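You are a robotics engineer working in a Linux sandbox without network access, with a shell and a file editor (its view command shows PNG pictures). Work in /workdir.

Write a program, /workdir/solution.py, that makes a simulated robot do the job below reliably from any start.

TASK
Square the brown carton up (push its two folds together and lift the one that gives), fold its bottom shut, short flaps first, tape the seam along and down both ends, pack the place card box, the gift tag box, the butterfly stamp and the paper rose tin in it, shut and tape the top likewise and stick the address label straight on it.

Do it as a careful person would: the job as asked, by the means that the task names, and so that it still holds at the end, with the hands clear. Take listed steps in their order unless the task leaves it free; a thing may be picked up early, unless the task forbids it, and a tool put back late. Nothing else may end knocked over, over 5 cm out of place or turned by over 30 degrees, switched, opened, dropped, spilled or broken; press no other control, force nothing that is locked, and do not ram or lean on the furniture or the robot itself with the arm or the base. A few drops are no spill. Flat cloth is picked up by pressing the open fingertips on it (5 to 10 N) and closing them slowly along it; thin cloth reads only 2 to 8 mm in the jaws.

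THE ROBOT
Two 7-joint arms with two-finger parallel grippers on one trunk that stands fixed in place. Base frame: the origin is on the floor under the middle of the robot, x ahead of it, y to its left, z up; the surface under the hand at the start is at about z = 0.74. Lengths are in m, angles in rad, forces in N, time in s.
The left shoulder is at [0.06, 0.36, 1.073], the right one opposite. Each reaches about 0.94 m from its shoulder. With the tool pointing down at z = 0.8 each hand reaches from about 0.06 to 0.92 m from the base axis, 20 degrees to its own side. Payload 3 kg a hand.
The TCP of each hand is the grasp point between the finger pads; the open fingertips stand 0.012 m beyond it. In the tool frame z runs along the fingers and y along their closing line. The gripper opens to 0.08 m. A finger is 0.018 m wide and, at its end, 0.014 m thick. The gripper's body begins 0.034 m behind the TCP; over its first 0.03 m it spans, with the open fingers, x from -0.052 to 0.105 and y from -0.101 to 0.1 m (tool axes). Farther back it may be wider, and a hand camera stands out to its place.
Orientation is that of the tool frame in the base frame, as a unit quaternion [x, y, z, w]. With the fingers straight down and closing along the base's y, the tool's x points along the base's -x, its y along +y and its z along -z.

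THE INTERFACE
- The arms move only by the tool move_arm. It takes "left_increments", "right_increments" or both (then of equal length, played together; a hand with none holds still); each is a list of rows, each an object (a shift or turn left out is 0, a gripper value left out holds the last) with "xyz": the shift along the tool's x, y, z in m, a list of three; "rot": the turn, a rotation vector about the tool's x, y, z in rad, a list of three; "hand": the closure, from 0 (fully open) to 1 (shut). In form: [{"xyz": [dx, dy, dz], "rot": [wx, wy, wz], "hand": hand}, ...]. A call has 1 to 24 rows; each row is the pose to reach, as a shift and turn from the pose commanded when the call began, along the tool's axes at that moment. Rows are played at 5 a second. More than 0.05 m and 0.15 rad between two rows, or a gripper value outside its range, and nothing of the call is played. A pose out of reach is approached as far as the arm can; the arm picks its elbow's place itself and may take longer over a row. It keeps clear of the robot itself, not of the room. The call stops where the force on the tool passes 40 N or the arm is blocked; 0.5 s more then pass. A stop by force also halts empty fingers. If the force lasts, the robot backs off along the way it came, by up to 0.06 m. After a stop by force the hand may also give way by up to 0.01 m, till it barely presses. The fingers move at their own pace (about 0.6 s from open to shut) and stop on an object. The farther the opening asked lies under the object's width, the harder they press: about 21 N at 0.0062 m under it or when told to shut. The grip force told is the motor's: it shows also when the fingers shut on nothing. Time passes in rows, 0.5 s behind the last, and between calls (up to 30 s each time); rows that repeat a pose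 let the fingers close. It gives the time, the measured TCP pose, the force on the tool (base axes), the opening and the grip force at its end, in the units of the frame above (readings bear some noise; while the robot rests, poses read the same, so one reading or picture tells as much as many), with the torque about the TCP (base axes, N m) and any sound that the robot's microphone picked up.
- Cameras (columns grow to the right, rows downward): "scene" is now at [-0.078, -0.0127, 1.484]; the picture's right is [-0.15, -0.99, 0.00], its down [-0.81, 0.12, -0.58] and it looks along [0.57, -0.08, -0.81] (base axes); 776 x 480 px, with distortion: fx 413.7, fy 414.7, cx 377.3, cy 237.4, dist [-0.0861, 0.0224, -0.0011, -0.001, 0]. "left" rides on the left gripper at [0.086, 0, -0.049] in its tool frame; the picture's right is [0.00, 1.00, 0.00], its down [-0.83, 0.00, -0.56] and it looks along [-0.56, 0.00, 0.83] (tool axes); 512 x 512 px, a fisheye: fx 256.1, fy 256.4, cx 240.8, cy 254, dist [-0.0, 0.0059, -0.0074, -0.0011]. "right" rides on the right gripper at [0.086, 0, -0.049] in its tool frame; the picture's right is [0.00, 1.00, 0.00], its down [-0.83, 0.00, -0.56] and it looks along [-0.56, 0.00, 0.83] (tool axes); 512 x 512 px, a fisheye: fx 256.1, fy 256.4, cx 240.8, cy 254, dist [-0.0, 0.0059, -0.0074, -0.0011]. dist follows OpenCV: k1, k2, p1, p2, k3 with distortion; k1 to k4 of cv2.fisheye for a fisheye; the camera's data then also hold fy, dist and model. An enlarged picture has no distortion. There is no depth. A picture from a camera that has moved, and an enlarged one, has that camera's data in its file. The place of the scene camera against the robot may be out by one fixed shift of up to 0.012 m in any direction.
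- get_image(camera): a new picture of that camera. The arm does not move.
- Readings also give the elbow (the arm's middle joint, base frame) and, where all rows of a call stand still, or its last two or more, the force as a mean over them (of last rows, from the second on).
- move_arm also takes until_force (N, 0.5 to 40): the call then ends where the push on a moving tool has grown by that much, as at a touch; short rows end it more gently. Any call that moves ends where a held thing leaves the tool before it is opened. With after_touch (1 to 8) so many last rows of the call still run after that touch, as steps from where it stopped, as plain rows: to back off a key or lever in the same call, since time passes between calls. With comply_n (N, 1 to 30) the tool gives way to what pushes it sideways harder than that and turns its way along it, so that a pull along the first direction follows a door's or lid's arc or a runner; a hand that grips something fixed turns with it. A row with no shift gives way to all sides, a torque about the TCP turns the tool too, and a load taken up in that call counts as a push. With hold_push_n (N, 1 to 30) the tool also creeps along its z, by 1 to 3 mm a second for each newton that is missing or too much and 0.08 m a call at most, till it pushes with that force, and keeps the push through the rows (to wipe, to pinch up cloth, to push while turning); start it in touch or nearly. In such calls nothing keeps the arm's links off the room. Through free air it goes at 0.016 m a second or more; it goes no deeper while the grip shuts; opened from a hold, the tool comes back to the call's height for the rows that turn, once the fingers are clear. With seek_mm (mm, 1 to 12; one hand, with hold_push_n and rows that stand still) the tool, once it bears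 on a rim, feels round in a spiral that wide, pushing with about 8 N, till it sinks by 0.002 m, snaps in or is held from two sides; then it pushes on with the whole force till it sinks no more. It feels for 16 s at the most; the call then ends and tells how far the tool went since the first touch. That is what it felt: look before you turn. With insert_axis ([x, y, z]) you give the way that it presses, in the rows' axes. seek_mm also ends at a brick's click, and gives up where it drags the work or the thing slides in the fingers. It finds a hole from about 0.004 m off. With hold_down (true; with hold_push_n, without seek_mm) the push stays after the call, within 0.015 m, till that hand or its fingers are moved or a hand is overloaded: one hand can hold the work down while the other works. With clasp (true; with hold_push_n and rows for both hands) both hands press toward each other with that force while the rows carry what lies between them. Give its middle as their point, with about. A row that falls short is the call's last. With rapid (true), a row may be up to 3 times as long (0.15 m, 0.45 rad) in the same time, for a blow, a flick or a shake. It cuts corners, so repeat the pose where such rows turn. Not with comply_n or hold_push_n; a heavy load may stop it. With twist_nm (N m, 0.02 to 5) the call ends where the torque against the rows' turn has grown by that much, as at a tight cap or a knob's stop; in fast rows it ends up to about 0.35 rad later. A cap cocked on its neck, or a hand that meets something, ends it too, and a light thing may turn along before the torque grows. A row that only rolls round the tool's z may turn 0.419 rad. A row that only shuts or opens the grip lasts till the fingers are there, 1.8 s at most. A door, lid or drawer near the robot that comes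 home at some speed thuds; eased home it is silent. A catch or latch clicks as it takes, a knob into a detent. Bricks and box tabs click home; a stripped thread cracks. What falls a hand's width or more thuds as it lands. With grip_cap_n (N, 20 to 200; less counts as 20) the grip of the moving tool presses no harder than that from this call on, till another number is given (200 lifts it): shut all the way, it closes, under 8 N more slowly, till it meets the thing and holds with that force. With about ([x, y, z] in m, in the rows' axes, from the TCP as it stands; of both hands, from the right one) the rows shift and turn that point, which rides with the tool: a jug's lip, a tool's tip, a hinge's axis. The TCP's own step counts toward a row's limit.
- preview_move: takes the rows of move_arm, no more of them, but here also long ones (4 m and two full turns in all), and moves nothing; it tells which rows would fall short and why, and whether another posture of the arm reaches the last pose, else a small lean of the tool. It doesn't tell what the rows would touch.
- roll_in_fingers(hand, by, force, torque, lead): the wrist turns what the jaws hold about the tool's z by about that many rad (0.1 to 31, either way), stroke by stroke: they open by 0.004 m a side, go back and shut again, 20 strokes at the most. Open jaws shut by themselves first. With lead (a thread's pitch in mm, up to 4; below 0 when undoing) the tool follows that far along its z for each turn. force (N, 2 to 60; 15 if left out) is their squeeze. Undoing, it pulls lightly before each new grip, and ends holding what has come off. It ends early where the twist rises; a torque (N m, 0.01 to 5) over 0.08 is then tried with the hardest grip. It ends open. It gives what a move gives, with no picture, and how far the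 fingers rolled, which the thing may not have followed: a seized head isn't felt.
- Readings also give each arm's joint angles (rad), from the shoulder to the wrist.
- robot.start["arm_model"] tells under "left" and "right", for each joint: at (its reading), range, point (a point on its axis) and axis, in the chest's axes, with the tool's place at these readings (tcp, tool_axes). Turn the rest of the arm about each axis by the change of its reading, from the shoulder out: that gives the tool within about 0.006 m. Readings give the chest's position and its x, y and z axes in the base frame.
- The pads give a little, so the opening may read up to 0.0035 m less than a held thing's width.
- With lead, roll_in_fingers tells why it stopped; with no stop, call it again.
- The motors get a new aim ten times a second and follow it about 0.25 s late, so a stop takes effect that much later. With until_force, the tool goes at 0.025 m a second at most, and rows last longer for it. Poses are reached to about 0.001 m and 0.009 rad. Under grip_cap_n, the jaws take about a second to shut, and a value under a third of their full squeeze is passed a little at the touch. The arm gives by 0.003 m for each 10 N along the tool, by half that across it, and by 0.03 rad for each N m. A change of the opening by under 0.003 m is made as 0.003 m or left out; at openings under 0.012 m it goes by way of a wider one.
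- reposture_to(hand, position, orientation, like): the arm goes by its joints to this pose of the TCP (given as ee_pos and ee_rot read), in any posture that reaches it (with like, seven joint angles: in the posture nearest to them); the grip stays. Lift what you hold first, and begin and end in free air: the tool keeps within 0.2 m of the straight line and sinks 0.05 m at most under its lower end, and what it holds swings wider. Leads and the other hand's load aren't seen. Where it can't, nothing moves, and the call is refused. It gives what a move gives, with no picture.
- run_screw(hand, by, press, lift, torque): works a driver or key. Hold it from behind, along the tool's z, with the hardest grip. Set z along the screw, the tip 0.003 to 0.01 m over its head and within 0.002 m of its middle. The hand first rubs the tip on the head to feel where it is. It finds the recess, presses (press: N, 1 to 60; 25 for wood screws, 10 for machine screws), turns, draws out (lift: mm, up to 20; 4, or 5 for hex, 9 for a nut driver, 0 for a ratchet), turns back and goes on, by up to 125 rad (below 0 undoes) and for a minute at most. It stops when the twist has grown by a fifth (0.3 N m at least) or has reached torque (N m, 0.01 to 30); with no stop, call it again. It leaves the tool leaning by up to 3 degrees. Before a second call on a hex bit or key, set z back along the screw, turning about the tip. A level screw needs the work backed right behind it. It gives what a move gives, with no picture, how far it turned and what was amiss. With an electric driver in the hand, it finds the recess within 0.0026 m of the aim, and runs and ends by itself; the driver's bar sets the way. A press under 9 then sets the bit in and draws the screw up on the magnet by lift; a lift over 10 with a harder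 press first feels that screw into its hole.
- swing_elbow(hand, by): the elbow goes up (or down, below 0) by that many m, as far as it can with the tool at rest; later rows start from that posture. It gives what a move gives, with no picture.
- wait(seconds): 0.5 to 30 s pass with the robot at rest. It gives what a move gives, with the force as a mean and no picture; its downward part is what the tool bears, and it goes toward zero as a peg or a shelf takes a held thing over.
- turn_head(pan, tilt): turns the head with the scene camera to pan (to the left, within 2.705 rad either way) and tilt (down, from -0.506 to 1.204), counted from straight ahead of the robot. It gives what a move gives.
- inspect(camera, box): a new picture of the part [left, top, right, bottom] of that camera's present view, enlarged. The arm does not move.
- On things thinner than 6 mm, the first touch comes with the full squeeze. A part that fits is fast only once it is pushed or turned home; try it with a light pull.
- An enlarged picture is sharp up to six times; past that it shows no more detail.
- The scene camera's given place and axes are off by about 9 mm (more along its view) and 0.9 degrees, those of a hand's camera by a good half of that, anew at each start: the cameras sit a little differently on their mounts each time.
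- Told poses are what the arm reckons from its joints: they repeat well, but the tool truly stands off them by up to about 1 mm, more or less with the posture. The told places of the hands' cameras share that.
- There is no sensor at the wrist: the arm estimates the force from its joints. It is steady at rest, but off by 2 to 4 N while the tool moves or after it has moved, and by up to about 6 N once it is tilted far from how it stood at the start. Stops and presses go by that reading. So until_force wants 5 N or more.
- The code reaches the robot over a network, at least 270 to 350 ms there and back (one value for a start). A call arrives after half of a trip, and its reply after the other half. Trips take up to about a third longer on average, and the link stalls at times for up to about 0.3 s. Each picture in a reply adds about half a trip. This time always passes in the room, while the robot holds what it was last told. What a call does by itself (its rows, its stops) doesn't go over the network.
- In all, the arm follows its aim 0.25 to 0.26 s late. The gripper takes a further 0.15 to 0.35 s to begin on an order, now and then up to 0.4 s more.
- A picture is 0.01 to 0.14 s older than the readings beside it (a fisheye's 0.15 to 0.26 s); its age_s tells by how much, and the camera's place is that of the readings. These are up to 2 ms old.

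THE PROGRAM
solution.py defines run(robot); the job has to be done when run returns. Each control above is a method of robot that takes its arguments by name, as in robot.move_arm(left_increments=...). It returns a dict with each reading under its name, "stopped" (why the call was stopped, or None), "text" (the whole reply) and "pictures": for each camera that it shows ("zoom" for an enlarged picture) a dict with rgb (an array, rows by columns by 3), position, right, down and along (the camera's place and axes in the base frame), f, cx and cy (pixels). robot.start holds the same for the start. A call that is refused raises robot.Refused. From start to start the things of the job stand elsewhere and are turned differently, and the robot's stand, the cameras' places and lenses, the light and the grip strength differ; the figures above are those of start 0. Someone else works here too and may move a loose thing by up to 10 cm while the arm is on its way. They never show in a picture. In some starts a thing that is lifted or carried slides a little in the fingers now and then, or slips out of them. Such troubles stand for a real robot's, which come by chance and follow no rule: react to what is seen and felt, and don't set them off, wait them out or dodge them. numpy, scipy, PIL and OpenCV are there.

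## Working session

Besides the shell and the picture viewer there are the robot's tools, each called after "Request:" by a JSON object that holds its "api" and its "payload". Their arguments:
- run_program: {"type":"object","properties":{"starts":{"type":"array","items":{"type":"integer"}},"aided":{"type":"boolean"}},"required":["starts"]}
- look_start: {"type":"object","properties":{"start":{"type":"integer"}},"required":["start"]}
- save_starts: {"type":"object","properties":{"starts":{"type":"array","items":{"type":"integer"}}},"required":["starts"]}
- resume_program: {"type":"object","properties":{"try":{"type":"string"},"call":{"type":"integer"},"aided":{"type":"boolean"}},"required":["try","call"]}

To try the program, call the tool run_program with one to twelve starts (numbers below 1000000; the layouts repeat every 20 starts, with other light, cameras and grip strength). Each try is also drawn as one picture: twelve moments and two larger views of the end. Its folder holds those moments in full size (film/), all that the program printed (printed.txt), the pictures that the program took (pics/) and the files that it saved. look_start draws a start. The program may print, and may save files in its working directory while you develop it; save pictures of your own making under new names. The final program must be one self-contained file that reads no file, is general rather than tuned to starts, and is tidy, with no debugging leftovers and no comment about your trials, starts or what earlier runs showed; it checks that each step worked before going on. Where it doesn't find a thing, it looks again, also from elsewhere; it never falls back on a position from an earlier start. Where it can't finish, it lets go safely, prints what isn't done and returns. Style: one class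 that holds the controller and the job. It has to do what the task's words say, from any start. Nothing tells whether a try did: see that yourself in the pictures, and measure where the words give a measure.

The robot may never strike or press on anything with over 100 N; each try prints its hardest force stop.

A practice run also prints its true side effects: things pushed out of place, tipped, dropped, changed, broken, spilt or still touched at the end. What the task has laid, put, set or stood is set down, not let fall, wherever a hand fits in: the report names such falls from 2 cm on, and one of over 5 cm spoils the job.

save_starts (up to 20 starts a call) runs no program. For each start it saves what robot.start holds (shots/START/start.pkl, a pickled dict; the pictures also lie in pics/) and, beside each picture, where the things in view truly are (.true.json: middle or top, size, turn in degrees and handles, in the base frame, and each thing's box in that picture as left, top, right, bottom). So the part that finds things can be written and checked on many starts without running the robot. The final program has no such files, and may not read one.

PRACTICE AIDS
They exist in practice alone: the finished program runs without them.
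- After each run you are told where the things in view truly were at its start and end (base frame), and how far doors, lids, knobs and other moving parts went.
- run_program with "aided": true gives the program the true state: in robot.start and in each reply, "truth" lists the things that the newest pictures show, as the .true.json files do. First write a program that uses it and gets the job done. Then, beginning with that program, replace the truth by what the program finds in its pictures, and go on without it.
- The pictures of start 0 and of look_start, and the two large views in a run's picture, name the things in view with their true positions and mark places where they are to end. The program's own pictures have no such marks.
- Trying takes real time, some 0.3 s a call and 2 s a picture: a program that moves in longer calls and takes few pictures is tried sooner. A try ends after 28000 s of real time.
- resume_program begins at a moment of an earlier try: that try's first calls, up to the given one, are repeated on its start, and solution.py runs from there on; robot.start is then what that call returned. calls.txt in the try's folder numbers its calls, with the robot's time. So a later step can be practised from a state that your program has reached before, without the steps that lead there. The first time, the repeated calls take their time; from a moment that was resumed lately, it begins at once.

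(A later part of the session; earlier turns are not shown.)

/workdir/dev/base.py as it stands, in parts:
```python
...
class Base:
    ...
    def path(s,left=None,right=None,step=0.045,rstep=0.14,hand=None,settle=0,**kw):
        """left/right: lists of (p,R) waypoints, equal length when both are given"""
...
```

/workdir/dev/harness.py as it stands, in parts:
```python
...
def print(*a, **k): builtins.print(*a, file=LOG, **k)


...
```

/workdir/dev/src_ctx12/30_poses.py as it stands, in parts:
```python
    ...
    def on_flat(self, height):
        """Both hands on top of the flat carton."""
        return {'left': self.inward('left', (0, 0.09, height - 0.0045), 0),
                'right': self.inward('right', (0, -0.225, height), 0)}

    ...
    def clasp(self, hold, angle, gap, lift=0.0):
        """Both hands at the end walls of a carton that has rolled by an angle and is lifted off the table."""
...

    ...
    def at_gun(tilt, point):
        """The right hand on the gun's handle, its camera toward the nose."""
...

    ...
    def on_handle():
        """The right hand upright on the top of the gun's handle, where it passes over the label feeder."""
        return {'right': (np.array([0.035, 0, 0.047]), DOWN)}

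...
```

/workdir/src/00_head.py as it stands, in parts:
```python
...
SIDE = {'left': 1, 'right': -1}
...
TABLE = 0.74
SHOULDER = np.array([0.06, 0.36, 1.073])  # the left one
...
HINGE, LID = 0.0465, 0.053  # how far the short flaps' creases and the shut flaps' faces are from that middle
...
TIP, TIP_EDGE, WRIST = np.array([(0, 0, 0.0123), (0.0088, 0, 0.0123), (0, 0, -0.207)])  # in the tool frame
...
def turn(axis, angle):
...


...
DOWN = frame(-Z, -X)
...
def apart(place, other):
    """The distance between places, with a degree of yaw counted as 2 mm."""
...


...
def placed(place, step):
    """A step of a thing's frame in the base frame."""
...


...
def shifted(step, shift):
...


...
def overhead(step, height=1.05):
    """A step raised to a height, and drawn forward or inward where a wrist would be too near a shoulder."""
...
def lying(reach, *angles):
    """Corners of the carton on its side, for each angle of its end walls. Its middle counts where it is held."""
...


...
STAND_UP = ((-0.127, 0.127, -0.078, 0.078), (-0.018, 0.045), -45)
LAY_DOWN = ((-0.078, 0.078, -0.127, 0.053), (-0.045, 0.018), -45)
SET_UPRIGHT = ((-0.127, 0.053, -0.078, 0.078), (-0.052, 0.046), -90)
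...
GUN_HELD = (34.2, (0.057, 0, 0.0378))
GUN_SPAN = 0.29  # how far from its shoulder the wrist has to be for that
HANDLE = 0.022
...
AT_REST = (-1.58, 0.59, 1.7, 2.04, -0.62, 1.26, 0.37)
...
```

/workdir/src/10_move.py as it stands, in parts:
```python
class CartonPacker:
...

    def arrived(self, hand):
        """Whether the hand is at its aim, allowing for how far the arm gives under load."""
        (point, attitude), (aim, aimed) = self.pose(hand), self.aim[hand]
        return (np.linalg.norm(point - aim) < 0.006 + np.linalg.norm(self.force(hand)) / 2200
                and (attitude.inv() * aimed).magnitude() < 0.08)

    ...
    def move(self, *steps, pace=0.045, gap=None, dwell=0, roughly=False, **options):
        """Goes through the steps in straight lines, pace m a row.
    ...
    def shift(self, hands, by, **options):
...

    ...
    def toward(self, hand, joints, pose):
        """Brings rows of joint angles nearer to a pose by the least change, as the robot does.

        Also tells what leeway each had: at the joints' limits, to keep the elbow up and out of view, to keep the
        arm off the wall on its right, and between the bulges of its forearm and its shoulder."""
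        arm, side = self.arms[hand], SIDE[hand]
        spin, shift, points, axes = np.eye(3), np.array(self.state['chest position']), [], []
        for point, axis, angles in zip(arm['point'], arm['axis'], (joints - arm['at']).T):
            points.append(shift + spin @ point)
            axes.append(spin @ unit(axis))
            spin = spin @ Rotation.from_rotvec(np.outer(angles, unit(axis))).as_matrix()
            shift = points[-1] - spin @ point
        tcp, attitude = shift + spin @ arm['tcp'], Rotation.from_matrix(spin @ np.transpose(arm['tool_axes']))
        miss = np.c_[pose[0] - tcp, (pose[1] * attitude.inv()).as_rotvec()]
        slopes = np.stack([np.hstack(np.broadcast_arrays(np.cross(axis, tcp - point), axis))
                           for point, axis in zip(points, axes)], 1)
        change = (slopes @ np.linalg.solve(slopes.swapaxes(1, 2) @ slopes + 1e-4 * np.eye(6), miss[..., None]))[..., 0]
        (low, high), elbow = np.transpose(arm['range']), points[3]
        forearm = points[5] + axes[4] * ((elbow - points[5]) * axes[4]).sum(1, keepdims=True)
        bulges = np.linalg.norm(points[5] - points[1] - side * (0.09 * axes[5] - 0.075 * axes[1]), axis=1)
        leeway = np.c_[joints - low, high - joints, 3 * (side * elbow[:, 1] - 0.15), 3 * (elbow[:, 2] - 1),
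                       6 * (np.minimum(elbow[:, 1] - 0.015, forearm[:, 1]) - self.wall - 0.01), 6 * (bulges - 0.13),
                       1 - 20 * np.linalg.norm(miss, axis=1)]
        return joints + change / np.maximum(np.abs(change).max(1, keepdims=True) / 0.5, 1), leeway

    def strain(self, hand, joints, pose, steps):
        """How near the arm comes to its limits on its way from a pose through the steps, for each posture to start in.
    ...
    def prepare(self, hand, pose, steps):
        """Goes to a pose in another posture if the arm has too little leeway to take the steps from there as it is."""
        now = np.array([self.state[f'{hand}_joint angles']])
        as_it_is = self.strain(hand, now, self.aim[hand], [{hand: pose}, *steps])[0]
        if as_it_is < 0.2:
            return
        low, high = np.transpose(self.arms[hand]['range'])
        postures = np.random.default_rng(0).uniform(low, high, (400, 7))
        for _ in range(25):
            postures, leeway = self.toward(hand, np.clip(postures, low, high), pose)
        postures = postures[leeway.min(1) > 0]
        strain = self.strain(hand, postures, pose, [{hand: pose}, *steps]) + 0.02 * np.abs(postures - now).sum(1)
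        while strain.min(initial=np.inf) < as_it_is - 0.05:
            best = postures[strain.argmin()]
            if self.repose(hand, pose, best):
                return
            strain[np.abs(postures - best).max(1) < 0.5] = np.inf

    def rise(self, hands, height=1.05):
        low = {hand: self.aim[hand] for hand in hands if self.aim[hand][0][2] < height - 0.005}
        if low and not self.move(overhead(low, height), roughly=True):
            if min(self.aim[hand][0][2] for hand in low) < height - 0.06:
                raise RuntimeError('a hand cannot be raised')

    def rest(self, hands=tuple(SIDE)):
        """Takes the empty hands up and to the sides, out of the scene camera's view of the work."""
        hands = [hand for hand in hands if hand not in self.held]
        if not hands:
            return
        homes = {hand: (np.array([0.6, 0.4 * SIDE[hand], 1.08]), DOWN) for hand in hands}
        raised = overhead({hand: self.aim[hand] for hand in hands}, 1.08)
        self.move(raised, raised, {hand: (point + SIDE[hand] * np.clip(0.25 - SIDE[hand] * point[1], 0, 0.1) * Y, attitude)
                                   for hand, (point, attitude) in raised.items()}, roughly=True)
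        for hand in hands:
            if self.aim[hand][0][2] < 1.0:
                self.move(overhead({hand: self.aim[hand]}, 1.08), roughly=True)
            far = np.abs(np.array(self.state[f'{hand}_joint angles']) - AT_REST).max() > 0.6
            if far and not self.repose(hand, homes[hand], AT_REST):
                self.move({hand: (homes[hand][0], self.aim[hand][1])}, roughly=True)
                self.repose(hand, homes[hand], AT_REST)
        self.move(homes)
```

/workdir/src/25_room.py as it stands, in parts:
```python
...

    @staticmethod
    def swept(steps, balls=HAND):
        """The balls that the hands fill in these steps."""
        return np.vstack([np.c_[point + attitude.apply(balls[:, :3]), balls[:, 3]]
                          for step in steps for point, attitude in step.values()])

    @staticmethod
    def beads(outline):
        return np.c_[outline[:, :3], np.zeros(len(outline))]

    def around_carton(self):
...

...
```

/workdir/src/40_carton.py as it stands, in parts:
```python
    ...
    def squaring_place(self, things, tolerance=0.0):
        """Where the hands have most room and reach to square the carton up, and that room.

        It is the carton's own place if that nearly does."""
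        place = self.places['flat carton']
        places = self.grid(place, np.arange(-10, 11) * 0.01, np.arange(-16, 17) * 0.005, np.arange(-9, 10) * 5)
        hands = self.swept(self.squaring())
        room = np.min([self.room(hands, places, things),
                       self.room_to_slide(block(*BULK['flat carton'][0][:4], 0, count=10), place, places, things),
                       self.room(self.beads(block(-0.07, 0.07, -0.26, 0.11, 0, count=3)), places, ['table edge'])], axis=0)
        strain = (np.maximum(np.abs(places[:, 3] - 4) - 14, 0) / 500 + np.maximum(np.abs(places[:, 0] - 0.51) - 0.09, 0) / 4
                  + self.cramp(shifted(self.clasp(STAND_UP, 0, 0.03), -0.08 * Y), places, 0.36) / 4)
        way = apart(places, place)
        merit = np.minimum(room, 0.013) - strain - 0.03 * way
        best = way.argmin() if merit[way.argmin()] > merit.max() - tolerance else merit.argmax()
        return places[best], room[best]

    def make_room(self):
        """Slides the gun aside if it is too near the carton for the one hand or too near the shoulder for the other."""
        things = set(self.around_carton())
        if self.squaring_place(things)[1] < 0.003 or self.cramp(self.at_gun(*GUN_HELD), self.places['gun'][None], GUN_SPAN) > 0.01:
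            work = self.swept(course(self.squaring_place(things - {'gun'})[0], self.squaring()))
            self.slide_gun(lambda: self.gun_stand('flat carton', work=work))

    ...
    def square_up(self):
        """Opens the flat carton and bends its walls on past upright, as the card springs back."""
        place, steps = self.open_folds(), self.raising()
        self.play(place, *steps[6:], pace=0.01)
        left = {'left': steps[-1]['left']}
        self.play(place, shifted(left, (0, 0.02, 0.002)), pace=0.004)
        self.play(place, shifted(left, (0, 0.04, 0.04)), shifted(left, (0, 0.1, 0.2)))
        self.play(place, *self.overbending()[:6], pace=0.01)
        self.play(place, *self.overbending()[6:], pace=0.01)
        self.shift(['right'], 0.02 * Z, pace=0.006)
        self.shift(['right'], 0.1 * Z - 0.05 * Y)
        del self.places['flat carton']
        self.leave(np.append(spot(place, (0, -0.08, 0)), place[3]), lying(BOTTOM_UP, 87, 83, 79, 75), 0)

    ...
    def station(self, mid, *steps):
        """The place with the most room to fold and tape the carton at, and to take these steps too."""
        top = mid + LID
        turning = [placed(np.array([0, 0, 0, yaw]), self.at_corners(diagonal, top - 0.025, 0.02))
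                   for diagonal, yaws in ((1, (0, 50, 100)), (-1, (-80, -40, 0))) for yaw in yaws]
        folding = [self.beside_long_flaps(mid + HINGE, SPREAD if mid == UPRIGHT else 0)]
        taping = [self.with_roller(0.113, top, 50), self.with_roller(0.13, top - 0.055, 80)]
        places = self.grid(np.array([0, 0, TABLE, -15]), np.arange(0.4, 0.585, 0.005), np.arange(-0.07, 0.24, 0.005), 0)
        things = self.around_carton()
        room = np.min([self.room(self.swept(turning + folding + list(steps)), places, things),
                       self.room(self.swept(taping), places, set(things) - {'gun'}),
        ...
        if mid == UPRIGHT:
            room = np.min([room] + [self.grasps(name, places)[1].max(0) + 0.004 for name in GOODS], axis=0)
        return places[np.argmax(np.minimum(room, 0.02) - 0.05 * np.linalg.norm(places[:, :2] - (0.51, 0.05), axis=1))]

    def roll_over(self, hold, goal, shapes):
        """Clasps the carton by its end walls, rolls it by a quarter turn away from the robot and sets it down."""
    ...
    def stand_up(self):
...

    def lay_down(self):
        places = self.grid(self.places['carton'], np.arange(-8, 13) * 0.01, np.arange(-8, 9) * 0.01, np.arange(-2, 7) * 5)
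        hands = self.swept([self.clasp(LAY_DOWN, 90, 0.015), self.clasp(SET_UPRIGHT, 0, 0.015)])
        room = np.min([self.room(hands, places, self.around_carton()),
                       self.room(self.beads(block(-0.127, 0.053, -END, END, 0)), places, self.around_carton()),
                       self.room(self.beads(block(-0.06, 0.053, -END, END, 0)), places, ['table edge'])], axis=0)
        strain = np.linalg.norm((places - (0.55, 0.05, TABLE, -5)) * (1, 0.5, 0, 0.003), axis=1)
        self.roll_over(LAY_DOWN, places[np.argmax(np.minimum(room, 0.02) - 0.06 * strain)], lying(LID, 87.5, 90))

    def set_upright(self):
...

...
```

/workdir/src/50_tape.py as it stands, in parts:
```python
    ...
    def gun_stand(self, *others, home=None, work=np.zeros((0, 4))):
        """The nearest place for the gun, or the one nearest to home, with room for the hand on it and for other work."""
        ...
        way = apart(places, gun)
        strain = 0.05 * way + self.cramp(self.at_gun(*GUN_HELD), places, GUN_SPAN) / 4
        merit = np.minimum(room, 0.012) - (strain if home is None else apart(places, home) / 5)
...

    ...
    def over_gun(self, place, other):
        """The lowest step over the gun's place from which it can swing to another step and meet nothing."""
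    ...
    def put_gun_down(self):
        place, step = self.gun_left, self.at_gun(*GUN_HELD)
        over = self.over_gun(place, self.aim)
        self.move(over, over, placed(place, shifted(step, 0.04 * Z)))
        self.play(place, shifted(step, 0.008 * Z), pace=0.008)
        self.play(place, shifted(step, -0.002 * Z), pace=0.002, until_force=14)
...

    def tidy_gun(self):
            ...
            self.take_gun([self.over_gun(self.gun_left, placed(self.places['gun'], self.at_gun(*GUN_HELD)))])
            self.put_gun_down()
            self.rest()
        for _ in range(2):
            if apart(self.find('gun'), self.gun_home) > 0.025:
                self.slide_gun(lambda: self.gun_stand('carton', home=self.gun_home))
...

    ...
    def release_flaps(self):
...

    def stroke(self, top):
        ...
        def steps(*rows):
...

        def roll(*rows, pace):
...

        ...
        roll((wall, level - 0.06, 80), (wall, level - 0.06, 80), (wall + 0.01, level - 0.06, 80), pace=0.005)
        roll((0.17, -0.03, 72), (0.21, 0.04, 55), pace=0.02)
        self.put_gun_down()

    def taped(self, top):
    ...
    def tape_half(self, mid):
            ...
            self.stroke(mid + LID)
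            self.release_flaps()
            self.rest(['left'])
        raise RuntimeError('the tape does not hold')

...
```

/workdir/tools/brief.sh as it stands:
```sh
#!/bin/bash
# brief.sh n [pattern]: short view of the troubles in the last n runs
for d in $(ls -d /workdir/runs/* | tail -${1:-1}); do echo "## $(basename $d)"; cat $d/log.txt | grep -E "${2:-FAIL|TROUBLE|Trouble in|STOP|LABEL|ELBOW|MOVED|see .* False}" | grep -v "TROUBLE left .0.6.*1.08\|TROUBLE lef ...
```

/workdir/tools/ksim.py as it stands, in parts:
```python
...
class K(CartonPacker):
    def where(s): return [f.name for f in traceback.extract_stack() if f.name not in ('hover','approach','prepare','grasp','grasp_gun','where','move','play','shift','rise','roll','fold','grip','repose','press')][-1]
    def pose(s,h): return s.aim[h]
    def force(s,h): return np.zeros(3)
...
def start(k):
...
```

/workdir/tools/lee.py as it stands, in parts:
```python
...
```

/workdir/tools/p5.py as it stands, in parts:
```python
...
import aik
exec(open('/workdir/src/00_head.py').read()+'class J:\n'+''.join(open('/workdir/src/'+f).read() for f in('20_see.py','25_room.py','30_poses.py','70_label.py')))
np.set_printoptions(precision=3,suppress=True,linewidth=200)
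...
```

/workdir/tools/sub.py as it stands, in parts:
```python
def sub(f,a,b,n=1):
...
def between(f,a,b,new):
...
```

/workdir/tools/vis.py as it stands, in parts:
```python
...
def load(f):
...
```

```bash
cd /workdir; tools/brief.sh 6 "FAIL|TROUBLE|Trouble|STOP|LABEL|ELBOW|MOVED|see .* False|STRAIN|repose" 16
```

```text
## 082_start60
TROUBLE at call 24 t 54 [make_room:918, slide_gun:1157, grasp_gun:1146, grasp:1121, play:869, move:328]
TROUBLE right [ 0.346 -0.337 0.812] [ 0.9 -0.6 4.2] [ 1.36 -0.07 -1.45 3.03 -0.57 0.14 0.42]
Trouble: the right hand fell short of its pose.
TROUBLE at call 35 t 88 [make_room:918, slide_gun:1157, grasp_gun:1146, grasp:1121, play:869, move:328]
TROUBLE right [ 0.345 -0.337 0.811] [0.8 0.8 1.4] [ 1.38 -0.07 -1.47 3.03 -0.53 0.14 0.39]
Trouble: the right hand fell short of its pose.
TROUBLE at call 46 t 121 [make_room:918, slide_gun:1157, grasp_gun:1146, grasp:1121, play:869, move:328]
TROUBLE right [ 0.346 -0.336 0.812] [ 0.3 -0.9 3.7] [ 1.35 -0.08 -1.45 3.03 -0.58 0.15 0.42]
Trouble: the right hand fell short of its pose.
FAILED at call 52 RuntimeError(gave up: square the carton up) []
## 082_start70
 #260 STRAIN spread_flaps right 4.49 -> 1.66 (best 1.66) [ 0.7 -0.2 0.3 2.4 -0.6 0.9 1.7]
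 #343 STRAIN fold_long_flaps right 4.09 -> 2.21 (best 2.21) [ 0.5 -0.2 0.6 2.3 0.1 1. 1.3]
 #414 STOP stopped in row 5 (left hand): the held thing left the tool [attempt, turn_on, move]
TROUBLE at call 436 t 981 [turn_on:1055, play:869, move:328]
TROUBLE left [0.385 0.354 0.834] [ 0.8 -0.6 -1.5] [ 1.32 -0.96 -1.65 2.82 -1.43 0.98 -0.12]
TROUBLE right [0.466 0.114 0.834] [ 1.8 1. -0.1] [-0.18 1.22 1.26 1.83 -1.29 1.2 -0.56]
Trouble: the left hand fell short of its pose.
 #503 STOP stopped in row 6 (right hand): the force on the tool changed by as much as was asked [stroke, put_gun_down, play, move]
LABEL off [ 7. -9. 2.] yaw 0.0 [0.845, 0.845]
## 082_start72
 #179 STOP stopped in row 5 (left hand): the held thing left the tool [attempt, turn_on, move]
 #277 STRAIN spread_flaps right 3.55 -> 1.23 (best 1.22) [ 0.2 0. 0.8 2.2 -0.7 0.9 1.7]
 #288 see carton False score 0.37 moved [0. 0. 0.] err carton 2.0 1.0 0.0
 #362 STRAIN fold_long_flaps right 9.00 -> 1.61 (best 1.60) [-0.5 0.4 1.6 2.1 -0.4 1.1 1.6]
LABEL off [13. -3. 2.] yaw 0.0 [0.845, 0.845]
## 082_start74
 #21 STRAIN slide_flat right 3.68 -> 1.56 (best 1.55) [ 0.3 -0.1 0.1 2.3 0. 1. 1.6]
 #341 see carton False score 0.17 moved [0. 0. 0.] err carton 1.5 1.5 1.0
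 #348 see carton False score 0.16 moved [0. 0. 0.] err carton -0.4 0.6 0.8
TROUBLE at call 473 t 1078 [tape_half:1268, stroke:1246, put_gun_down:1194, move:328]
TROUBLE left [0.445 0.153 0.859] [ 0.4 1.9 13.4] [-1.26 1.34 1.39 2.52 -1.27 0.94 -0.77]
TROUBLE right [ 0.458 -0.264 0.866] [-3.2 -2.4 -2.4] [ 0.55 0.16 -0.3 2.96 -0.04 -0.56 -3.04]
Trouble: the right hand fell short of its pose.
Trouble in letting go: the right hand fell short of its pose.
Trouble in letting go: the right hand fell short of its pose.
Trouble in letting go: the right hand fell short of its pose.
FAILED at call 477 RuntimeError(gave up: tape the top) []
## 082_start78
 #44 STRAIN open_folds right 9.00 -> 3.33 (best 1.81) [ 2.5 0.6 -2.5 2.6 0.5 1.1 1.2]
 #336 repose right [approach, hover] False [-1.6 0.6 1.7 2. -0.6 1.2 0.4]
 #337 repose right [approach, hover] False [-1.6 0.6 1.7 2. -0.6 1.2 0.4]
 #337 STRAIN fold_short_flaps right 2.06 -> 2.06 (best 0.35) [-1.6 0.6 1.7 2. -0.6 1.2 0.4]
 #348 see carton False score 0.15 moved [0. 0. 0.] err carton 2.5 1.0 0.0
 #355 see carton False score 0.11 moved [0. 0. 0.] err carton -3.4 -2.4 0.3
LABEL off [ 5. -7. 2.] yaw 1.0 [0.845, 0.845]
## 082_start79
TROUBLE at call 34 t 90 [square_up:964, open_folds:943, slide_flat:926, approach:886, hover:879, move:328]
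TROUBLE left [0.358 0.247 0.876] [ 0.8 -0.4 -0.9] [ 1.5 -0.83 -1.4 2.87 -1.18 0.92 -3.48]
TROUBLE right [ 0.373 -0.085 0.87 ] [ 1.1 -1.3 0.9] [-0.92 1.22 1.54 2.55 -1.39 1.26 -3.19]
Trouble: the left hand fell short of its pose.
TROUBLE at call 44 t 130 [square_up:964, open_folds:943, slide_flat:926, approach:886, hover:879, move:328]
TROUBLE left [0.358 0.248 0.876] [ 1.1 -0.5 -1.4] [ 1.48 -0.84 -1.4 2.88 -1.18 0.91 -3.48]
TROUBLE right [ 0.373 -0.085 0.87 ] [ 1.4 0.3 -0.1] [-0.91 1.22 1.54 2.55 -1.39 1.26 -3.18]
Trouble: the left hand fell short of its pose.
TROUBLE at call 54 t 170 [square_up:964, open_folds:943, slide_flat:926, approach:886, hover:879, move:328]
TROUBLE left [0.361 0.248 0.889] [ 0.3 0.5 -1.6] [ 1.56 -1.36 -1.47 2.84 -1.41 1.4 -3.37]
TROUBLE right [ 0.373 -0.084 0.871] [-0.4 0.2 1.3] [-0.92 1.23 1.54 2.55 -1.4 1.27 -3.19]
Trouble: the left hand fell short of its pose.
FAILED at call 61 RuntimeError(gave up: square the carton up) []
```

```bash
cd /workdir; python3 - <<'E'
exec(open('/workdir/tools/sub.py').read())
sub('10_move.py','''        bulges = np.linalg.norm(points[5] - points[1] - side * (0.09 * axes[5] - 0.075 * axes[1]), axis=1)
''','''        bulges = np.min([np.linalg.norm(points[5] - side * 0.09 * axes[5] - points[1] + out * axes[1], axis=1)
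                         for out in (-0.075, 0.075)], axis=0)
''')
E
python3 tools/lee.py 082_start60 23 24; python3 tools/lee.py 082_start79 34 34;python3 tools/lee.py 082_start79 54 54; python3 tools/lee.py 082_start70 436 436; python3 tools/lee.py 082_start74 455 473 | grep " r " | cut -c1-150 | awk 'NR%3==1'; python3 tools/lee2.py 08[12] 0.06 | grep bulge
```

```text
23 r ['grasp_gun', 'grasp', 'play'] [ 1.08 -0.22 -1.26  3.01 -0.83  0.28  0.59] [ 0.85  1.16  2.75 -0.    0.97] 
24 r ['grasp_gun', 'grasp', 'play'] [ 1.36 -0.07 -1.45  3.03 -0.57  0.14  0.42] [0.72 1.17 3.03 0.03 0.98] 
34 l ['slide_flat', 'approach', 'hover'] [ 1.5  -0.83 -1.4   2.87 -1.18  0.92 -3.48] [1.32 0.89 8.31 0.01 0.94] 
34 r ['slide_flat', 'approach', 'hover'] [-0.92  1.22  1.54  2.55 -1.39  1.26 -3.19] [1.19 0.54 1.49 0.52 0.93] 
54 l ['slide_flat', 'approach', 'hover'] [ 1.56 -1.36 -1.47  2.84 -1.41  1.4  -3.37] [ 1.55  0.44  8.78 -0.    0.95] 
54 r ['slide_flat', 'approach', 'hover'] [-0.92  1.23  1.54  2.55 -1.4   1.27 -3.19] [1.19 0.53 1.49 0.53 0.95] 
436 l ['<lambda>', 'turn_on', 'play'] [ 1.32 -0.96 -1.65  2.82 -1.43  0.98 -0.12] [1.46 0.74 7.98 0.01 0.96] 
436 r ['<lambda>', 'turn_on', 'play'] [-0.18  1.22  1.26  1.83 -1.29  1.2  -0.56] [0.56 0.48 2.14 1.84 0.98] 
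456 r ['grasp_gun', 'grasp', 'grip'] [ 1.74 -1.15 -2.02  2.7  -2.51  0.83 -1.63] [1.49 0.5  1.07 0.62 0.95] 
459 r ['tape_half', 'stroke', 'roll'] [ 2.42 -1.23 -1.55  2.04 -0.18  1.2  -2.13] [1.03 0.54 2.09 1.85 0.94] 
462 r ['stroke', 'press', 'shift'] [ 2.43 -1.25 -1.6   2.06 -0.21  1.16 -2.15] [1.03 0.51 2.1  1.81 0.96] 
465 r ['tape_half', 'stroke', 'roll'] [ 1.78 -1.47 -1.62  2.51 -0.31  1.19 -2.54] [1.5  0.31 1.06 0.98 0.97] 
468 r ['stroke', 'press', 'shift'] [ 1.58 -1.52 -1.94  2.53 -0.3   1.25 -3.23] [1.58 0.18 0.81 0.94 0.95] 
471 r ['tape_half', 'stroke', 'roll'] [ 1.62 -1.53 -2.05  2.48 -0.35  1.24 -3.3 ] [1.57 0.15 0.82 1.03 0.96] 
slide_gun r bulge 40:0.01 59:0.04 60:-0.03 79:-0.01
let_go r bulge 40:-0.01 60:0.00
turn_on l bulge 45:0.03 50:0.02 52:0.02 70:-0.03 72:0.02 74:0.03
let_go l bulge 50:0.02 70:0.01 79:0.03
peel_label r bulge 54:0.06
fold_short_flaps r bulge 58:0.02
slide_flat l bulge 59:0.04 79:-0.00
```

```bash
cd /workdir; cat > tools/cmp.py <<'E'
"""cmp.py run from to [hand]: min-norm prediction against the real joints"""
import sys; sys.path.insert(0,'/workdir/tools')
exec(open('/workdir/tools/off.py').read())
d=glob.glob('/workdir/runs/%s*'%sys.argv[1])[0]; J,arms=pickle.load(open(d+'/joints.pkl','rb'))
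s=CartonPacker.__new__(CartonPacker); s.arms=arms; s.wall=-0.9; s.state={'chest position':[0,0,1.073]}
h=sys.argv[4] if len(sys.argv)>4 else 'right'
for j in J:
    if int(sys.argv[2])<=j['n']<=int(sys.argv[3]) and h+'_increments' in j['k']:
        q,p,r=j['before'][h]; R=Rotation.from_quat(r); q=np.array([q]); least=9
        for row in j['k'][h+'_increments']:
            for _ in range(3): q,l=s.toward(h,q,(p+R.apply(row['xyz']),R*Rotation.from_rotvec(row['rot'])))
            least=np.minimum(least,l[0])
        print(j['n'],j['stack'][-3:-1],'real',np.round(j['after'][h][0],1),'sim',q[0].round(1),'%.2f k%d'%(least.min(),least.argmin()),'%.1fs'%j['dt'],len(j['k'][h+'_increments']))
E
python3 tools/cmp.py 082_start74 471 474;  python3 tools/cmp.py 082_start74 457 458; python3 tools/cmp.py 082_start74 420 424
```

```text
471 ['stroke', 'roll'] real [ 1.6 -1.5 -2.   2.5 -0.3  1.2 -3.3] sim [ 1.6 -1.5 -2.   2.5 -0.4  1.2 -3.3] 0.13 k15 3.5s 13
472 ['stroke', 'roll'] real [ 1.4 -1.3 -1.5  2.6 -0.1  1.4 -2.8] sim [ 1.4 -1.3 -1.5  2.6 -0.1  1.4 -2.8] 0.20 k15 2.6s 9
473 ['stroke', 'put_gun_down'] real [ 0.5  0.2 -0.3  3.  -0.  -0.6 -3. ] sim [-0.1  0.4  0.4  2.9  0.3 -0.8 -3.4] -2.34 k18 4.5s 15
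457 ['take_gun', 'shift'] real [ 1.7 -1.1 -1.9  2.7 -2.4  0.8 -1.7] sim [ 1.7 -1.1 -1.9  2.7 -2.4  0.8 -1.7] 0.29 k10 2.0s 6
458 ['stroke', 'take_gun'] real [ 1.7 -1.4 -1.4  2.5 -0.2  1.4 -2.4] sim [ 1.7 -1.4 -1.4  2.5 -0.2  1.4 -2.4] 0.02 k17 3.8s 14
420 ['leave', 'rest'] real [-1.   0.8  1.8  2.  -0.8  1.4 -1.2] sim [-1.   0.8  1.8  2.  -0.8  1.4 -1.2] 0.77 k15 2.6s 9
423 ['leave', 'rest'] real [-1.6  0.6  1.7  2.  -0.6  1.2  0.4] sim [-1.6  0.6  1.7  2.  -0.6  1.2  0.4] 1.00 k10 1.0s 1
```

```bash
cd /workdir; python3 - <<'E'
exec(open('/workdir/tools/sub.py').read())
sub('10_move.py','''    def rise(self''','''    def carry(self, hand, *steps):
        """Takes a load through the steps: straight if the arm can, else from higher up in another posture."""
        if self.strain(hand, self.joints(hand), self.aim[hand], steps)[0] > 1.3:
            self.rise([hand], 1.15)
            self.prepare(hand, overhead(steps[0], 1.15)[hand], steps)
        self.move(steps[0], *steps)

    def rise(self''')
sub('10_move.py','''    def arrived(self''','''    def joints(self, hand):
        return np.array([self.state[f'{hand}_joint angles']])

    def arrived(self''')
sub('10_move.py','''        now = np.array([self.state[f'{hand}_joint angles']])
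        as_it_is = self.strain(hand, now, self.aim''','''        as_it_is = self.strain(hand, self.joints(hand), self.aim''')
sub('10_move.py','''0.02 * np.abs(postures - now).sum(1)''','''0.02 * np.abs(postures - self.joints(hand)).sum(1)''')
sub('10_move.py','''np.abs(np.array(self.state[f'{hand}_joint angles']) - AT_REST)''','''np.abs(self.joints(hand) - AT_REST)''')
sub('50_tape.py','''        over = self.over_gun(place, self.aim)
        self.move(over, over, placed(place, shifted(step, 0.04 * Z)))
''','''        self.carry('right', self.over_gun(place, self.aim), placed(place, shifted(step, 0.04 * Z)))
''')
sub('50_tape.py','''        roll((0.17, -0.03, 72), (0.21, 0.04, 55), pace=0.02)
        self.put_gun_down()
''','''        roll((0.17, -0.03, 72), (0.21, 0.04, 55), pace=0.02)
''')
sub('50_tape.py','''            self.release_flaps()
            self.rest(['left'])
''','''            self.put_gun_down()
            self.release_flaps()
            self.rest(['left'])
''')
sub('tools/ksim.py',"b>1.0","b>1.3")
E
time (echo 0 19 10 18 12 14 | xargs -n1 -P2 sh -c 'OMP_NUM_THREADS=1 python3 tools/ksim.py $0 > /tmp/k$0.txt 2>&1'); for k in 0 19 10 18 12 14; do cat /tmp/k$k.txt | sed 's/  */ /g' | uniq; done
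```

```text
layout 0
 slide_gun r 9.00 -> 1.47 (1.47) [-0.1 -0.6 0.1 2.7 0.1 1. -0.1]
 ! slide_gun r -0.04 k10 [-0. -0.4 0.2 3.1 0.1 0.4 -0.1]
 open_folds r 9.00 -> 1.31 (1.31) [-0.3 -0.6 0.5 2.6 0.5 1.1 1.4]
 ! square_up r -0.37 k13 [-1.2 0.3 1.7 2.6 -0.5 0.6 2.4]
 take_gun r 9.00 -> 2.08 (2.08) [-1.8 1. 2. 2.6 -1.6 1.1 -1.8]
 ! stroke r 0.03 k8 [-1.6 1.7 1.4 2.4 -0.3 1.5 -3. ]
 take_gun r 5.27 -> 2.08 (2.08) [-1.8 1. 2. 2.6 -1.6 1.1 -1.8]
 roll_over l 8.96 -> 1.82 (1.82) [-1.7 0.7 1.8 2.7 1.6 0.7 -1.1]
 ! roll_over l -0.07 k10 [-1.8 0.7 1.5 3.1 1.6 0.9 -1.6]
 take_gun r 9.00 -> 2.48 (2.48) [-1.8 1. 2. 2.6 -1.6 1.1 -1.8]
layout 19
 ! slide_gun r 0.02 k10 [ 0.3 -0.3 0.1 3. 0.1 0.4 0.3]
 slide_flat l 9.00 -> 1.52 (1.52) [ 0.4 -0.6 -0.1 2.7 -0. 1. 2. ]
 take_gun r 9.00 -> 5.45 (5.39) [-1.6 1. 2. 2.6 -1.5 1.2 -1.7]
 ! take_gun r -0.03 k17 [-1.6 1. 1.7 2.9 -2. 1. -1.4]
 ! stroke r -0.05 k8 [-1.6 1.8 1.4 2.5 -0.4 1.4 -2.9]
 take_gun r 9.00 -> 5.45 (5.39) [-1.6 1. 2. 2.6 -1.5 1.2 -1.7]
 take_gun r 9.00 -> 5.27 (5.27) [-1.8 0.8 2.1 2.6 -1.4 0.9 -1.7]
 peel_label r 3.55 -> 2.11 (2.06) [-2.2 0.7 2. 2.6 -1.3 0.5 -0.7]
 ! peel_label r -0.03 k17 [-2.5 0.5 2. 2.9 -2.1 0.2 -0.1]
layout 10
 take_gun r 9.00 -> 1.88 (1.88) [-1.8 0.6 2.5 2.7 -1.1 0.9 -1.5]
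 spread_flaps r 4.33 -> 1.66 (1.66) [ 0.7 -0.2 0.3 2.4 -0.6 0.9 1.7]
 fold_long_flaps r 3.78 -> 2.20 (2.20) [ 0.5 -0.2 0.6 2.3 0.1 1. 1.3]
 take_gun r 9.00 -> 2.76 (2.76) [-1.8 0.6 2.5 2.7 -1.1 0.9 -1.5]
 turn_on l 3.93 -> 1.40 (1.40) [-1.1 -0.5 1.1 2.3 0.5 1.1 -2.9]
 ! turn_on l 0.00 k10 [-0.8 -0.5 1.4 3. 1.2 0.5 -1.5]
 take_gun r 9.00 -> 2.76 (2.76) [-1.8 0.6 2.5 2.7 -1.1 0.9 -1.5]
layout 18
 open_folds r 9.00 -> 1.91 (1.91) [ 2.6 0.6 -2.6 2.6 0.5 1.1 1.3]
 ! open_folds r 0.02 k7 [ 2.8 -0.4 -2.8 2.7 -0.1 0.1 1.7]
 ! roll_over r -0.01 k10 [-1.8 0.8 1.4 3. 1.8 0.8 -1.7]
layout 12
 take_gun r 9.00 -> 5.21 (5.21) [-1.5 0.9 2. 2.6 -1.5 1. -1.7]
 ! stroke r -0.06 k8 [-1.1 1.8 1.5 2.2 -0.4 1.2 -2.9]
 take_gun r 9.00 -> 5.21 (5.21) [-1.5 0.9 2. 2.6 -1.5 1. -1.7]
 fold_long_flaps r 9.00 -> 1.68 (1.68) [-0.5 0.4 1.7 2.1 -0.4 1.1 1.7]
 ! fold_long_flaps r 0.02 k13 [ 0.7 0.8 0.6 1.6 -1.2 1.1 2.1]
 take_gun r 9.00 -> 6.01 (6.01) [-1.6 0.8 2.1 2.6 -1.4 0.9 -1.8]
 ! turn_on l 0.02 k10 [ 0.1 -0.1 0.1 3. 0. 0.2 -0.8]
 take_gun r 9.00 -> 6.01 (6.01) [-1.6 0.8 2.1 2.6 -1.4 0.9 -1.8]
layout 14
 slide_flat r 4.32 -> 1.54 (1.54) [ 0.3 -0.1 0.1 2.3 0. 1. 1.6]
 ! slide_flat r -0.03 k13 [ 0.5 0.5 -0. 2.4 0. 0.2 2.1]
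 take_gun r 4.49 -> 2.60 (2.47) [-1.7 1.1 1.9 2.6 -1.5 0.9 -2.2]
 take_gun r 9.00 -> 2.60 (2.47) [-1.7 1.1 1.9 2.6 -1.5 0.9 -2.2]
 take_gun r 9.00 -> 2.90 (2.90) [-1.7 1.1 1.9 2.6 -1.5 0.9 -2.2]
 ! take_gun r 0.03 k17 [-1.8 1. 1.7 2.8 -1.5 0.7 -2.2]
 ! carry r 0.01 k17 [-1.9 0.8 1.8 2.8 -1.3 0.5 -2.3]
 take_gun r 9.00 -> 2.90 (2.90) [-1.7 1.1 1.9 2.6 -1.5 0.9 -2.2]
real	1m15.822s
user	2m7.827s
sys	0m16.742s
```

```bash
cd /workdir; python3 - <<'E'
exec(open('/workdir/tools/sub.py').read())
sub('30_poses.py','''        """The right hand upright on the top of the gun's handle, where it passes over the label feeder."""
        return {'right': (np.array([0.035, 0, 0.047]), DOWN)}''','''        """The right hand on the top of the gun's handle, where it passes over the label feeder, leaning forward."""
        return {'right': (np.array([0.043, 0, 0.0475]), turn(Y, 15) * DOWN)}''')
sub('30_poses.py','''(0, 0.09, height - 0.0045)''','''(0.035, 0.09, height - 0.0045)''')
sub('30_poses.py','''(0, -0.225, height)''','''(0.035, -0.225, height)''')
sub('40_carton.py','''        self.shift(['right'], 0.1 * Z - 0.05 * Y)''','''        self.shift(['right'], 0.1 * Z - 0.05 * Y, roughly=True)''')
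sub('00_head.py','GUN_SPAN = 0.29','GUN_SPAN = 0.31')
between('25_room.py','''    @staticmethod
    def cramp(''','''    @staticmethod
    def grid(''','''    @staticmethod
    def cramp(steps, places, least):
        """By how much a wrist comes nearer to its shoulder than least, if the hands take the steps at each place."""
        origins, spins = places[:, 0] + 1j * places[:, 1], np.exp(1j * np.radians(places[:, 3]))
        spans = [np.abs(origins + spins * complex(*(point + attitude.apply(WRIST))[:2])
                        - complex(SHOULDER[0], SIDE[hand] * SHOULDER[1]))
                 for step in steps for hand, (point, attitude) in step.items()]
        return np.maximum(least - np.min(spans, axis=0), 0)

''')
sub('40_carton.py','self.cramp(shifted(self.clasp(STAND_UP, 0, 0.03), -0.08 * Y), places','self.cramp([shifted(self.clasp(STAND_UP, 0, 0.03), -0.08 * Y)], places')
sub('40_carton.py','''        things = set(self.around_carton())
        if self.squaring_place(things)[1] < 0.003 or self.cramp(self.at_gun(*GUN_HELD), self.places['gun'][None], GUN_SPAN) > 0.01:''','''        things = set(self.around_carton())
        cramp = self.cramp([self.at_gun(*GUN_HELD)], self.places['gun'][None], GUN_SPAN)
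        if self.squaring_place(things)[1] < 0.003 or cramp > 0.03:''')
sub('50_tape.py','self.cramp(self.at_gun(*GUN_HELD), places','self.cramp([self.at_gun(*GUN_HELD)], places')
sub('40_carton.py','''        return places[np.argmax(np.minimum(room, 0.02) - 0.05 * np.linalg.norm(places[:, :2] - (0.51, 0.05), axis=1))]
''','''        strain = (0.05 * np.linalg.norm(places[:, :2] - (0.51, 0.05), axis=1)
                  + (self.cramp(turning, places, 0.35) + self.cramp(steps, places, 0.25)) / 4)
        return places[np.argmax(np.minimum(room, 0.02) - strain)]
''')
sub('40_carton.py','''        strain = np.linalg.norm((places - (0.55, 0.05, TABLE, -5)) * (1, 0.5, 0, 0.003), axis=1)
        self.roll_over(LAY_DOWN, places[np.argmax(np.minimum(room, 0.02) - 0.06 * strain)], lying(LID, 87.5, 90))''','''        strain = (0.06 * np.linalg.norm((places - (0.55, 0.05, TABLE, -5)) * (1, 0.5, 0, 0.003), axis=1)
                  + self.cramp(steps, places, 0.3) / 4)
        self.roll_over(LAY_DOWN, places[np.argmax(np.minimum(room, 0.02) - strain)], lying(LID, 87.5, 90))''')
sub('40_carton.py','''        hands = self.swept([self.clasp(LAY_DOWN, 90, 0.015), self.clasp(SET_UPRIGHT, 0, 0.015)])
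        room = np.min([self.room(hands, places, self.around_carton()),''','''        steps = [self.clasp(LAY_DOWN, 90, 0.015), self.clasp(SET_UPRIGHT, 0, 0.015)]
        room = np.min([self.room(self.swept(steps), places, self.around_carton()),''')
sub('tools/ksim.py',"    def pose(s,h)","    def roll_over(s,hold,goal,shapes):\n        if '-p' in sys.argv: print('    goal',goal[[0,1,3]],'gun',s.places['gun'][[0,1,3]])\n        super().roll_over(hold,goal,shapes)\n    def pose(s,h)")
E
time (echo 0 19 10 18 12 13 | xargs -n1 -P2 sh -c 'OMP_NUM_THREADS=1 python3 tools/ksim.py $0 -p > /tmp/k$0.txt 2>&1'); for k in 0 19 10 18 12 13; do cat /tmp/k$k.txt | sed 's/  */ /g' | awk '!s[$0]++'; done
```

```text
layout 0
 open_folds r 9.00 -> 1.31 (1.31) [-0.3 -0.6 0.5 2.6 0.5 1.1 1.4]
 ! square_up r -0.37 k13 [-1.2 0.3 1.7 2.6 -0.5 0.6 2.4]
 goal [ 0.455 0.025 -15. ] gun [ 0.442 -0.348 -8.969]
 take_gun r 9.00 -> 2.08 (2.08) [-1.8 1. 2. 2.6 -1.6 1.1 -1.8]
 ! stroke r 0.03 k8 [-1.6 1.7 1.4 2.4 -0.3 1.5 -3. ]
 take_gun r 5.27 -> 2.08 (2.08) [-1.8 1. 2. 2.6 -1.6 1.1 -1.8]
 goal [0.455 0.035 5. ] gun [ 0.427 -0.318 -14.969]
 goal [ 0.425 0.03 -15. ] gun [ 0.427 -0.318 -14.969]
 take_gun r 8.22 -> 2.52 (2.52) [-1.8 1. 2. 2.6 -1.6 1.1 -1.8]
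layout 19
 goal [ 0.425 0.075 -15. ] gun [ 0.369 -0.258 -12.108]
 take_gun r 9.00 -> 4.75 (4.75) [-2.2 0.5 2.5 2.7 -1.1 0.7 -1.7]
 goal [0.415 0.115 0. ] gun [ 0.394 -0.238 -18.108]
 goal [ 0.425 0.14 -15. ] gun [ 0.394 -0.238 -18.108]
 take_gun r 9.00 -> 4.04 (4.04) [-2.2 0.5 2.5 2.7 -1.1 0.7 -1.7]
 ! carry r 0.02 k9 [-2.6 -0.2 2.8 2.6 -2.2 0.3 -0.4]
 ! put_gun_down r -0.01 k9 [-2.6 -0.3 2.9 2.6 -2.3 0.3 -0.3]
 peel_label r 3.55 -> 2.11 (2.06) [-2.2 0.7 2. 2.6 -1.3 0.5 -0.7]
 ! peel_label r -0.03 k17 [-2.5 0.5 2. 2.9 -2.1 0.2 -0.1]
layout 10
 goal [ 0.435 0.08 -15. ] gun [ 0.32 -0.12 -11.315]
 take_gun r 9.00 -> 4.28 (4.28) [ 1.3 -0.6 -0.7 2.7 -1.1 0.9 -1.5]
 ! stroke r -0.10 k16 [ 1.6 -1.6 -1.7 2.5 -0.3 1.4 -3. ]
 take_gun r 8.70 -> 4.28 (4.28) [ 1.3 -0.6 -0.7 2.7 -1.1 0.9 -1.5]
 goal [ 0.405 0.16 -25. ] gun [ 0.32 -0.13 -11.315]
 goal [ 0.43 0.235 -15. ] gun [ 0.32 -0.13 -11.315]
 spread_flaps r 4.24 -> 1.60 (1.60) [ 0.6 -0.2 0.5 2.3 -0.6 0.9 1.7]
 fold_long_flaps r 3.82 -> 2.16 (2.16) [ 0.5 -0.2 0.6 2.3 0.1 1. 1.3]
 take_gun r 5.54 -> 2.97 (2.97) [ 1.1 -0.5 -0.5 2.7 -1.1 0.8 -1.6]
 ! turn_on l 0.01 k10 [-0.9 -0.5 1.4 3. 1.2 0.5 -1.5]
layout 18
 open_folds r 9.00 -> 1.91 (1.91) [ 2.6 0.6 -2.6 2.6 0.5 1.1 1.3]
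 ! open_folds r 0.02 k7 [ 2.8 -0.4 -2.8 2.7 -0.1 0.1 1.7]
 goal [ 0.49 0. -15. ] gun [ 0.525 -0.346 18.82 ]
 goal [ 0.52 -0.04 -15. ] gun [ 0.525 -0.346 18.82 ]
 goal [ 0.425 0.01 -15. ] gun [ 0.525 -0.346 18.82 ]
layout 12
 goal [ 0.525 0.21 -15. ] gun [ 0.388 -0.164 9.641]
 take_gun r 9.00 -> 5.21 (5.21) [-1.5 0.9 2. 2.6 -1.5 1. -1.7]
 ! stroke r -0.06 k8 [-1.1 1.8 1.5 2.2 -0.4 1.2 -2.9]
 goal [ 0.445 0.25 15. ] gun [ 0.368 -0.159 3.641]
 goal [ 0.52 0.225 -15. ] gun [ 0.368 -0.159 3.641]
 take_gun r 9.00 -> 6.91 (6.91) [-1.4 1. 2. 2.6 -1.5 1.1 -1.7]
layout 13
 goal [ 0.51 0.095 -15. ] gun [ 0.4 -0.247 -17.924]
 take_gun r 9.00 -> 1.47 (1.47) [ 0.9 -0.5 -0.6 2.7 -1.1 0.7 -1.6]
 goal [ 0.55 0.095 -10. ] gun [ 0.395 -0.242 -23.924]
 goal [ 0.49 0.11 -15. ] gun [ 0.395 -0.242 -23.924]
 take_gun r 9.00 -> 1.41 (1.41) [ 0.9 -0.5 -0.6 2.7 -1.1 0.7 -1.6]
real	1m32.657s
user	2m31.204s
sys	0m20.629s
```

```bash
cd /workdir; python3 - <<'E'
exec(open('/workdir/tools/sub.py').read())
sub('40_carton.py','return places[np.argmax(np.minimum(room, 0.02) - strain)]','return self.roomiest(places, room, strain)')
sub('40_carton.py','places[np.argmax(np.minimum(room, 0.02) - strain)]','self.roomiest(places, room, strain)')
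sub('25_room.py','''    @staticmethod
    def grid(''','''    @staticmethod
    def roomiest(places, room, strain):
        """The place with the most room for the least strain. The last few millimetres of room count most."""
        return places[np.argmax(np.minimum(room, 0.02) + 4 * np.minimum(room - 0.008, 0) - strain)]

    @staticmethod
    def grid(''')
E
cat > /tmp/st.py <<'E'
import sys; sys.path.insert(0,'/workdir/tools')
exec(open('/workdir/tools/ksim.py').read().split("if __name__")[0])
class Q(K):
    def roomiest(s,places,room,strain):
        p=super().roomiest(places,room,strain); i=apart(places,p).argmin(); print('  %.3f %.3f %3.0f r%2.0f/%2.0f s%2.0f'%(*p[[0,1,3]],room[i]*1e3,room.max()*1e3,strain[i]*1e3),end=' |'); return p
    def roll_over(s,hold,goal,shapes): s.places['carton']=goal
    def slide_gun(s,choose): s.places['gun']=choose()
for k in range(20):
    s=start(k); s.__class__=Q; print('%2d'%k,end=''); s.make_room(); p,r=s.squaring_place(s.around_carton(),0.003); print(' sq',p[[0,1,3]].round(2),'%.0f'%(r*1e3),end='')
    del s.places['flat carton']; s.places['carton']=p; s.stand_up(); s.places['gun']=s.gun_stand('site','carton'); s.lay_down(); s.set_upright(); g=s.gun_stand('site','carton'); print(' gun %.0f'%(s.cramp([s.at_gun(*GUN_HELD)],g[None],GUN_SPAN)[0]*1e3))
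E
python3 /tmp/st.py | sed 's/  */ /g'
```

```text
 0 sq [0.43 0.02 0.82] 13 0.455 0.025 -15 r21/29 s 3 | 0.455 0.035 5 r11/30 s 7 | 0.425 0.030 -15 r18/19 s 4 | gun 0
 1 sq [0.43 0.17 1.08] 13 0.560 0.100 -15 r20/30 s 4 | 0.630 0.140 -20 r21/26 s 6 | 0.495 0.140 -15 r17/19 s 5 | gun 18
 2 sq [ 0.54 0.09 -0.07] 13 0.520 0.090 -15 r20/22 s 2 | 0.470 0.090 0 r13/13 s 5 | 0.550 0.080 -15 r20/20 s 3 | gun 0
 3 sq [0.61 0.07 3.63] 22 0.570 0.050 -15 r22/30 s 3 | 0.550 0.030 -5 r20/30 s 1 | 0.570 0.050 -15 r20/20 s 3 | gun 0
 4 sq [0.51 0.1 8.66] 13 0.520 0.060 -15 r20/30 s 1 | 0.530 0.060 -15 r20/30 s 2 | 0.520 0.100 -15 r21/22 s 3 | gun 0
 5 sq [ 0.48 0.21 -7.39] 7 0.440 0.045 -15 r11/30 s 4 | 0.400 0.125 -5 r15/20 s14 | 0.485 0.160 -15 r20/21 s 9 | gun 0
 6 sq [0.59 0.06 0.54] 17 0.570 0.050 -15 r24/28 s 3 | 0.540 0.020 15 r20/22 s 4 | 0.565 0.045 -15 r19/20 s 3 | gun 0
 7 sq [ 0.5 0.09 -0.6 ] 14 0.490 0.070 -15 r21/30 s 1 | 0.520 0.060 5 r12/28 s 3 | 0.555 0.110 -15 r20/22 s 4 | gun 0
 8 sq [ 0.54 0.13 -1.13] 14 0.520 0.105 -15 r21/30 s 3 | 0.530 0.085 10 r15/17 s 3 | 0.525 0.085 -15 r20/20 s 2 | gun 0
 9 sq [0.48 0.1 5.45] 6 0.475 0.075 -15 r20/25 s 2 | 0.485 0.115 10 r11/16 s 5 | 0.520 0.095 -15 r16/16 s 2 | gun 0
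10 sq [ 0.44 0.28 -4.21] 15 0.455 0.235 -15 r18/18 s25 | 0.425 0.235 0 r20/28 s 9 | 0.430 0.235 -15 r17/17 s32 | gun 0
11 sq [ 0.55 0.06 -6.25] 13 0.570 0.050 -15 r23/28 s 3 | 0.540 0.000 -10 r18/21 s 2 | 0.575 0.060 -15 r19/19 s 3 | gun 0
12 sq [ 0.47 0.27 -4.66] 14 0.525 0.210 -15 r20/29 s 8 | 0.445 0.250 15 r21/21 s 9 | 0.520 0.225 -15 r15/22 s 9 | gun 0
13 sq [ 0.52 0.16 -10.43] 16 0.510 0.095 -15 r20/29 s 2 | 0.550 0.095 -10 r22/30 s 2 | 0.490 0.110 -15 r21/22 s 3 | gun 0
14 sq [ 0.48 0.11 -1.4 ] 8 0.435 0.055 -15 r19/26 s 6 | 0.385 0.025 0 r 9/10 s21 | 0.510 0.065 -15 r12/15 s 1 | gun 0
15 sq [0.49 0.05 7.67] 14 0.505 0.050 -15 r24/30 s 0 | 0.425 -0.030 0 r18/27 s 9 | 0.490 0.060 -15 r21/23 s 1 | gun 0
16 sq [ 0.5 0.2 -0.73] 16 0.505 0.175 -15 r21/30 s 6 | 0.505 0.165 5 r22/30 s 5 | 0.515 0.225 -15 r18/18 s 9 | gun 0
17 sq [0.47 0.07 4.52] 8 0.515 0.070 -15 r21/24 s 1 | 0.525 0.070 10 r14/16 s 3 | 0.510 0.060 -15 r20/22 s 1 | gun 0
18 sq [ 0.44 -0.02 1.04] 14 0.490 0.000 -15 r20/30 s 3 | 0.440 -0.050 5 r 8/21 s10 | 0.425 0.010 -15 r15/15 s 5 | gun 0
19 sq [ 0.45 0.14 -0.5 ] 13 0.425 0.075 -15 r19/30 s12 | 0.415 0.115 0 r10/21 s 8 | 0.425 0.140 -15 r19/23 s22 | gun 0
```

```bash
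cd /workdir; grep -E "TROUBLE at|Trouble|INHAND|see gun|==" runs/081_start42/log.txt | cut -c1-150 | tail -14; ls runs/081_start42 | tr '\n' ' '; ls -d runs/*start30; grep -n "" runs/081_start42/calls.txt | sed -n '1,2p;100,103p' | cut -c1-120; python3 tools/build.py 0 14
```

```text
== 4 fold the bottom shut: call 87 t 229 [  0.52   0.09   0.74 -15.  ] bbf44 fbf43 lbf91 rbf89 rw87 carton -1.5 0.0 0.0
  #115 INHAND gun [ 23. -17.  26. -55.   1. -26.] tilt 0 gap 0.0220 take_gun
TROUBLE at call 116 t 287 ['<lambda>:1250', 'tape_half:1243', 'stroke:1211', 'take_gun:1163', 'move:311', 'check_loads:328']
Trouble: the gun slipped out of the right hand.
  #125 see gun False score 0.40 moved [0. 0. 0.] err gun -184.6 208.9 -1.4
  #128 see gun False score 0.37 moved [0. 0. 0.] err gun -184.6 208.9 -1.4
  #130 see gun False score 0.37 moved [0. 0. 0.] err gun -2.6 7.0 -0.4
TROUBLE at call 132 t 316 ['find_stray:589', 'find:579']
Trouble: the gun is not to be seen.
  #139 see gun False score 0.40 moved [0. 0. 0.] err gun -4.8 6.6 -0.4
  #142 see gun False score 0.36 moved [0. 0. 0.] err gun -4.8 6.6 -0.4
  #144 see gun False score 0.37 moved [0. 0. 0.] err gun -4.8 6.6 -0.4
TROUBLE at call 146 t 335 ['find_stray:589', 'find:579']
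Trouble: the gun is not to be seen.
calls.txt film film.png joints.pkl log.txt look_find_stray_124.pkl look_find_stray_138.pkl pics printed.txt solution.py state_1.pkl state_2.pkl state_3.pkl state_4.pkl runs/079_start30
1:1 1.3 s turn_head
2:2 5.0 s move_arm
100:100 255.9 s move_arm
101:101 258.4 s move_arm
102:102 258.6 s get_image
103:103 260.8 s move_arm
```

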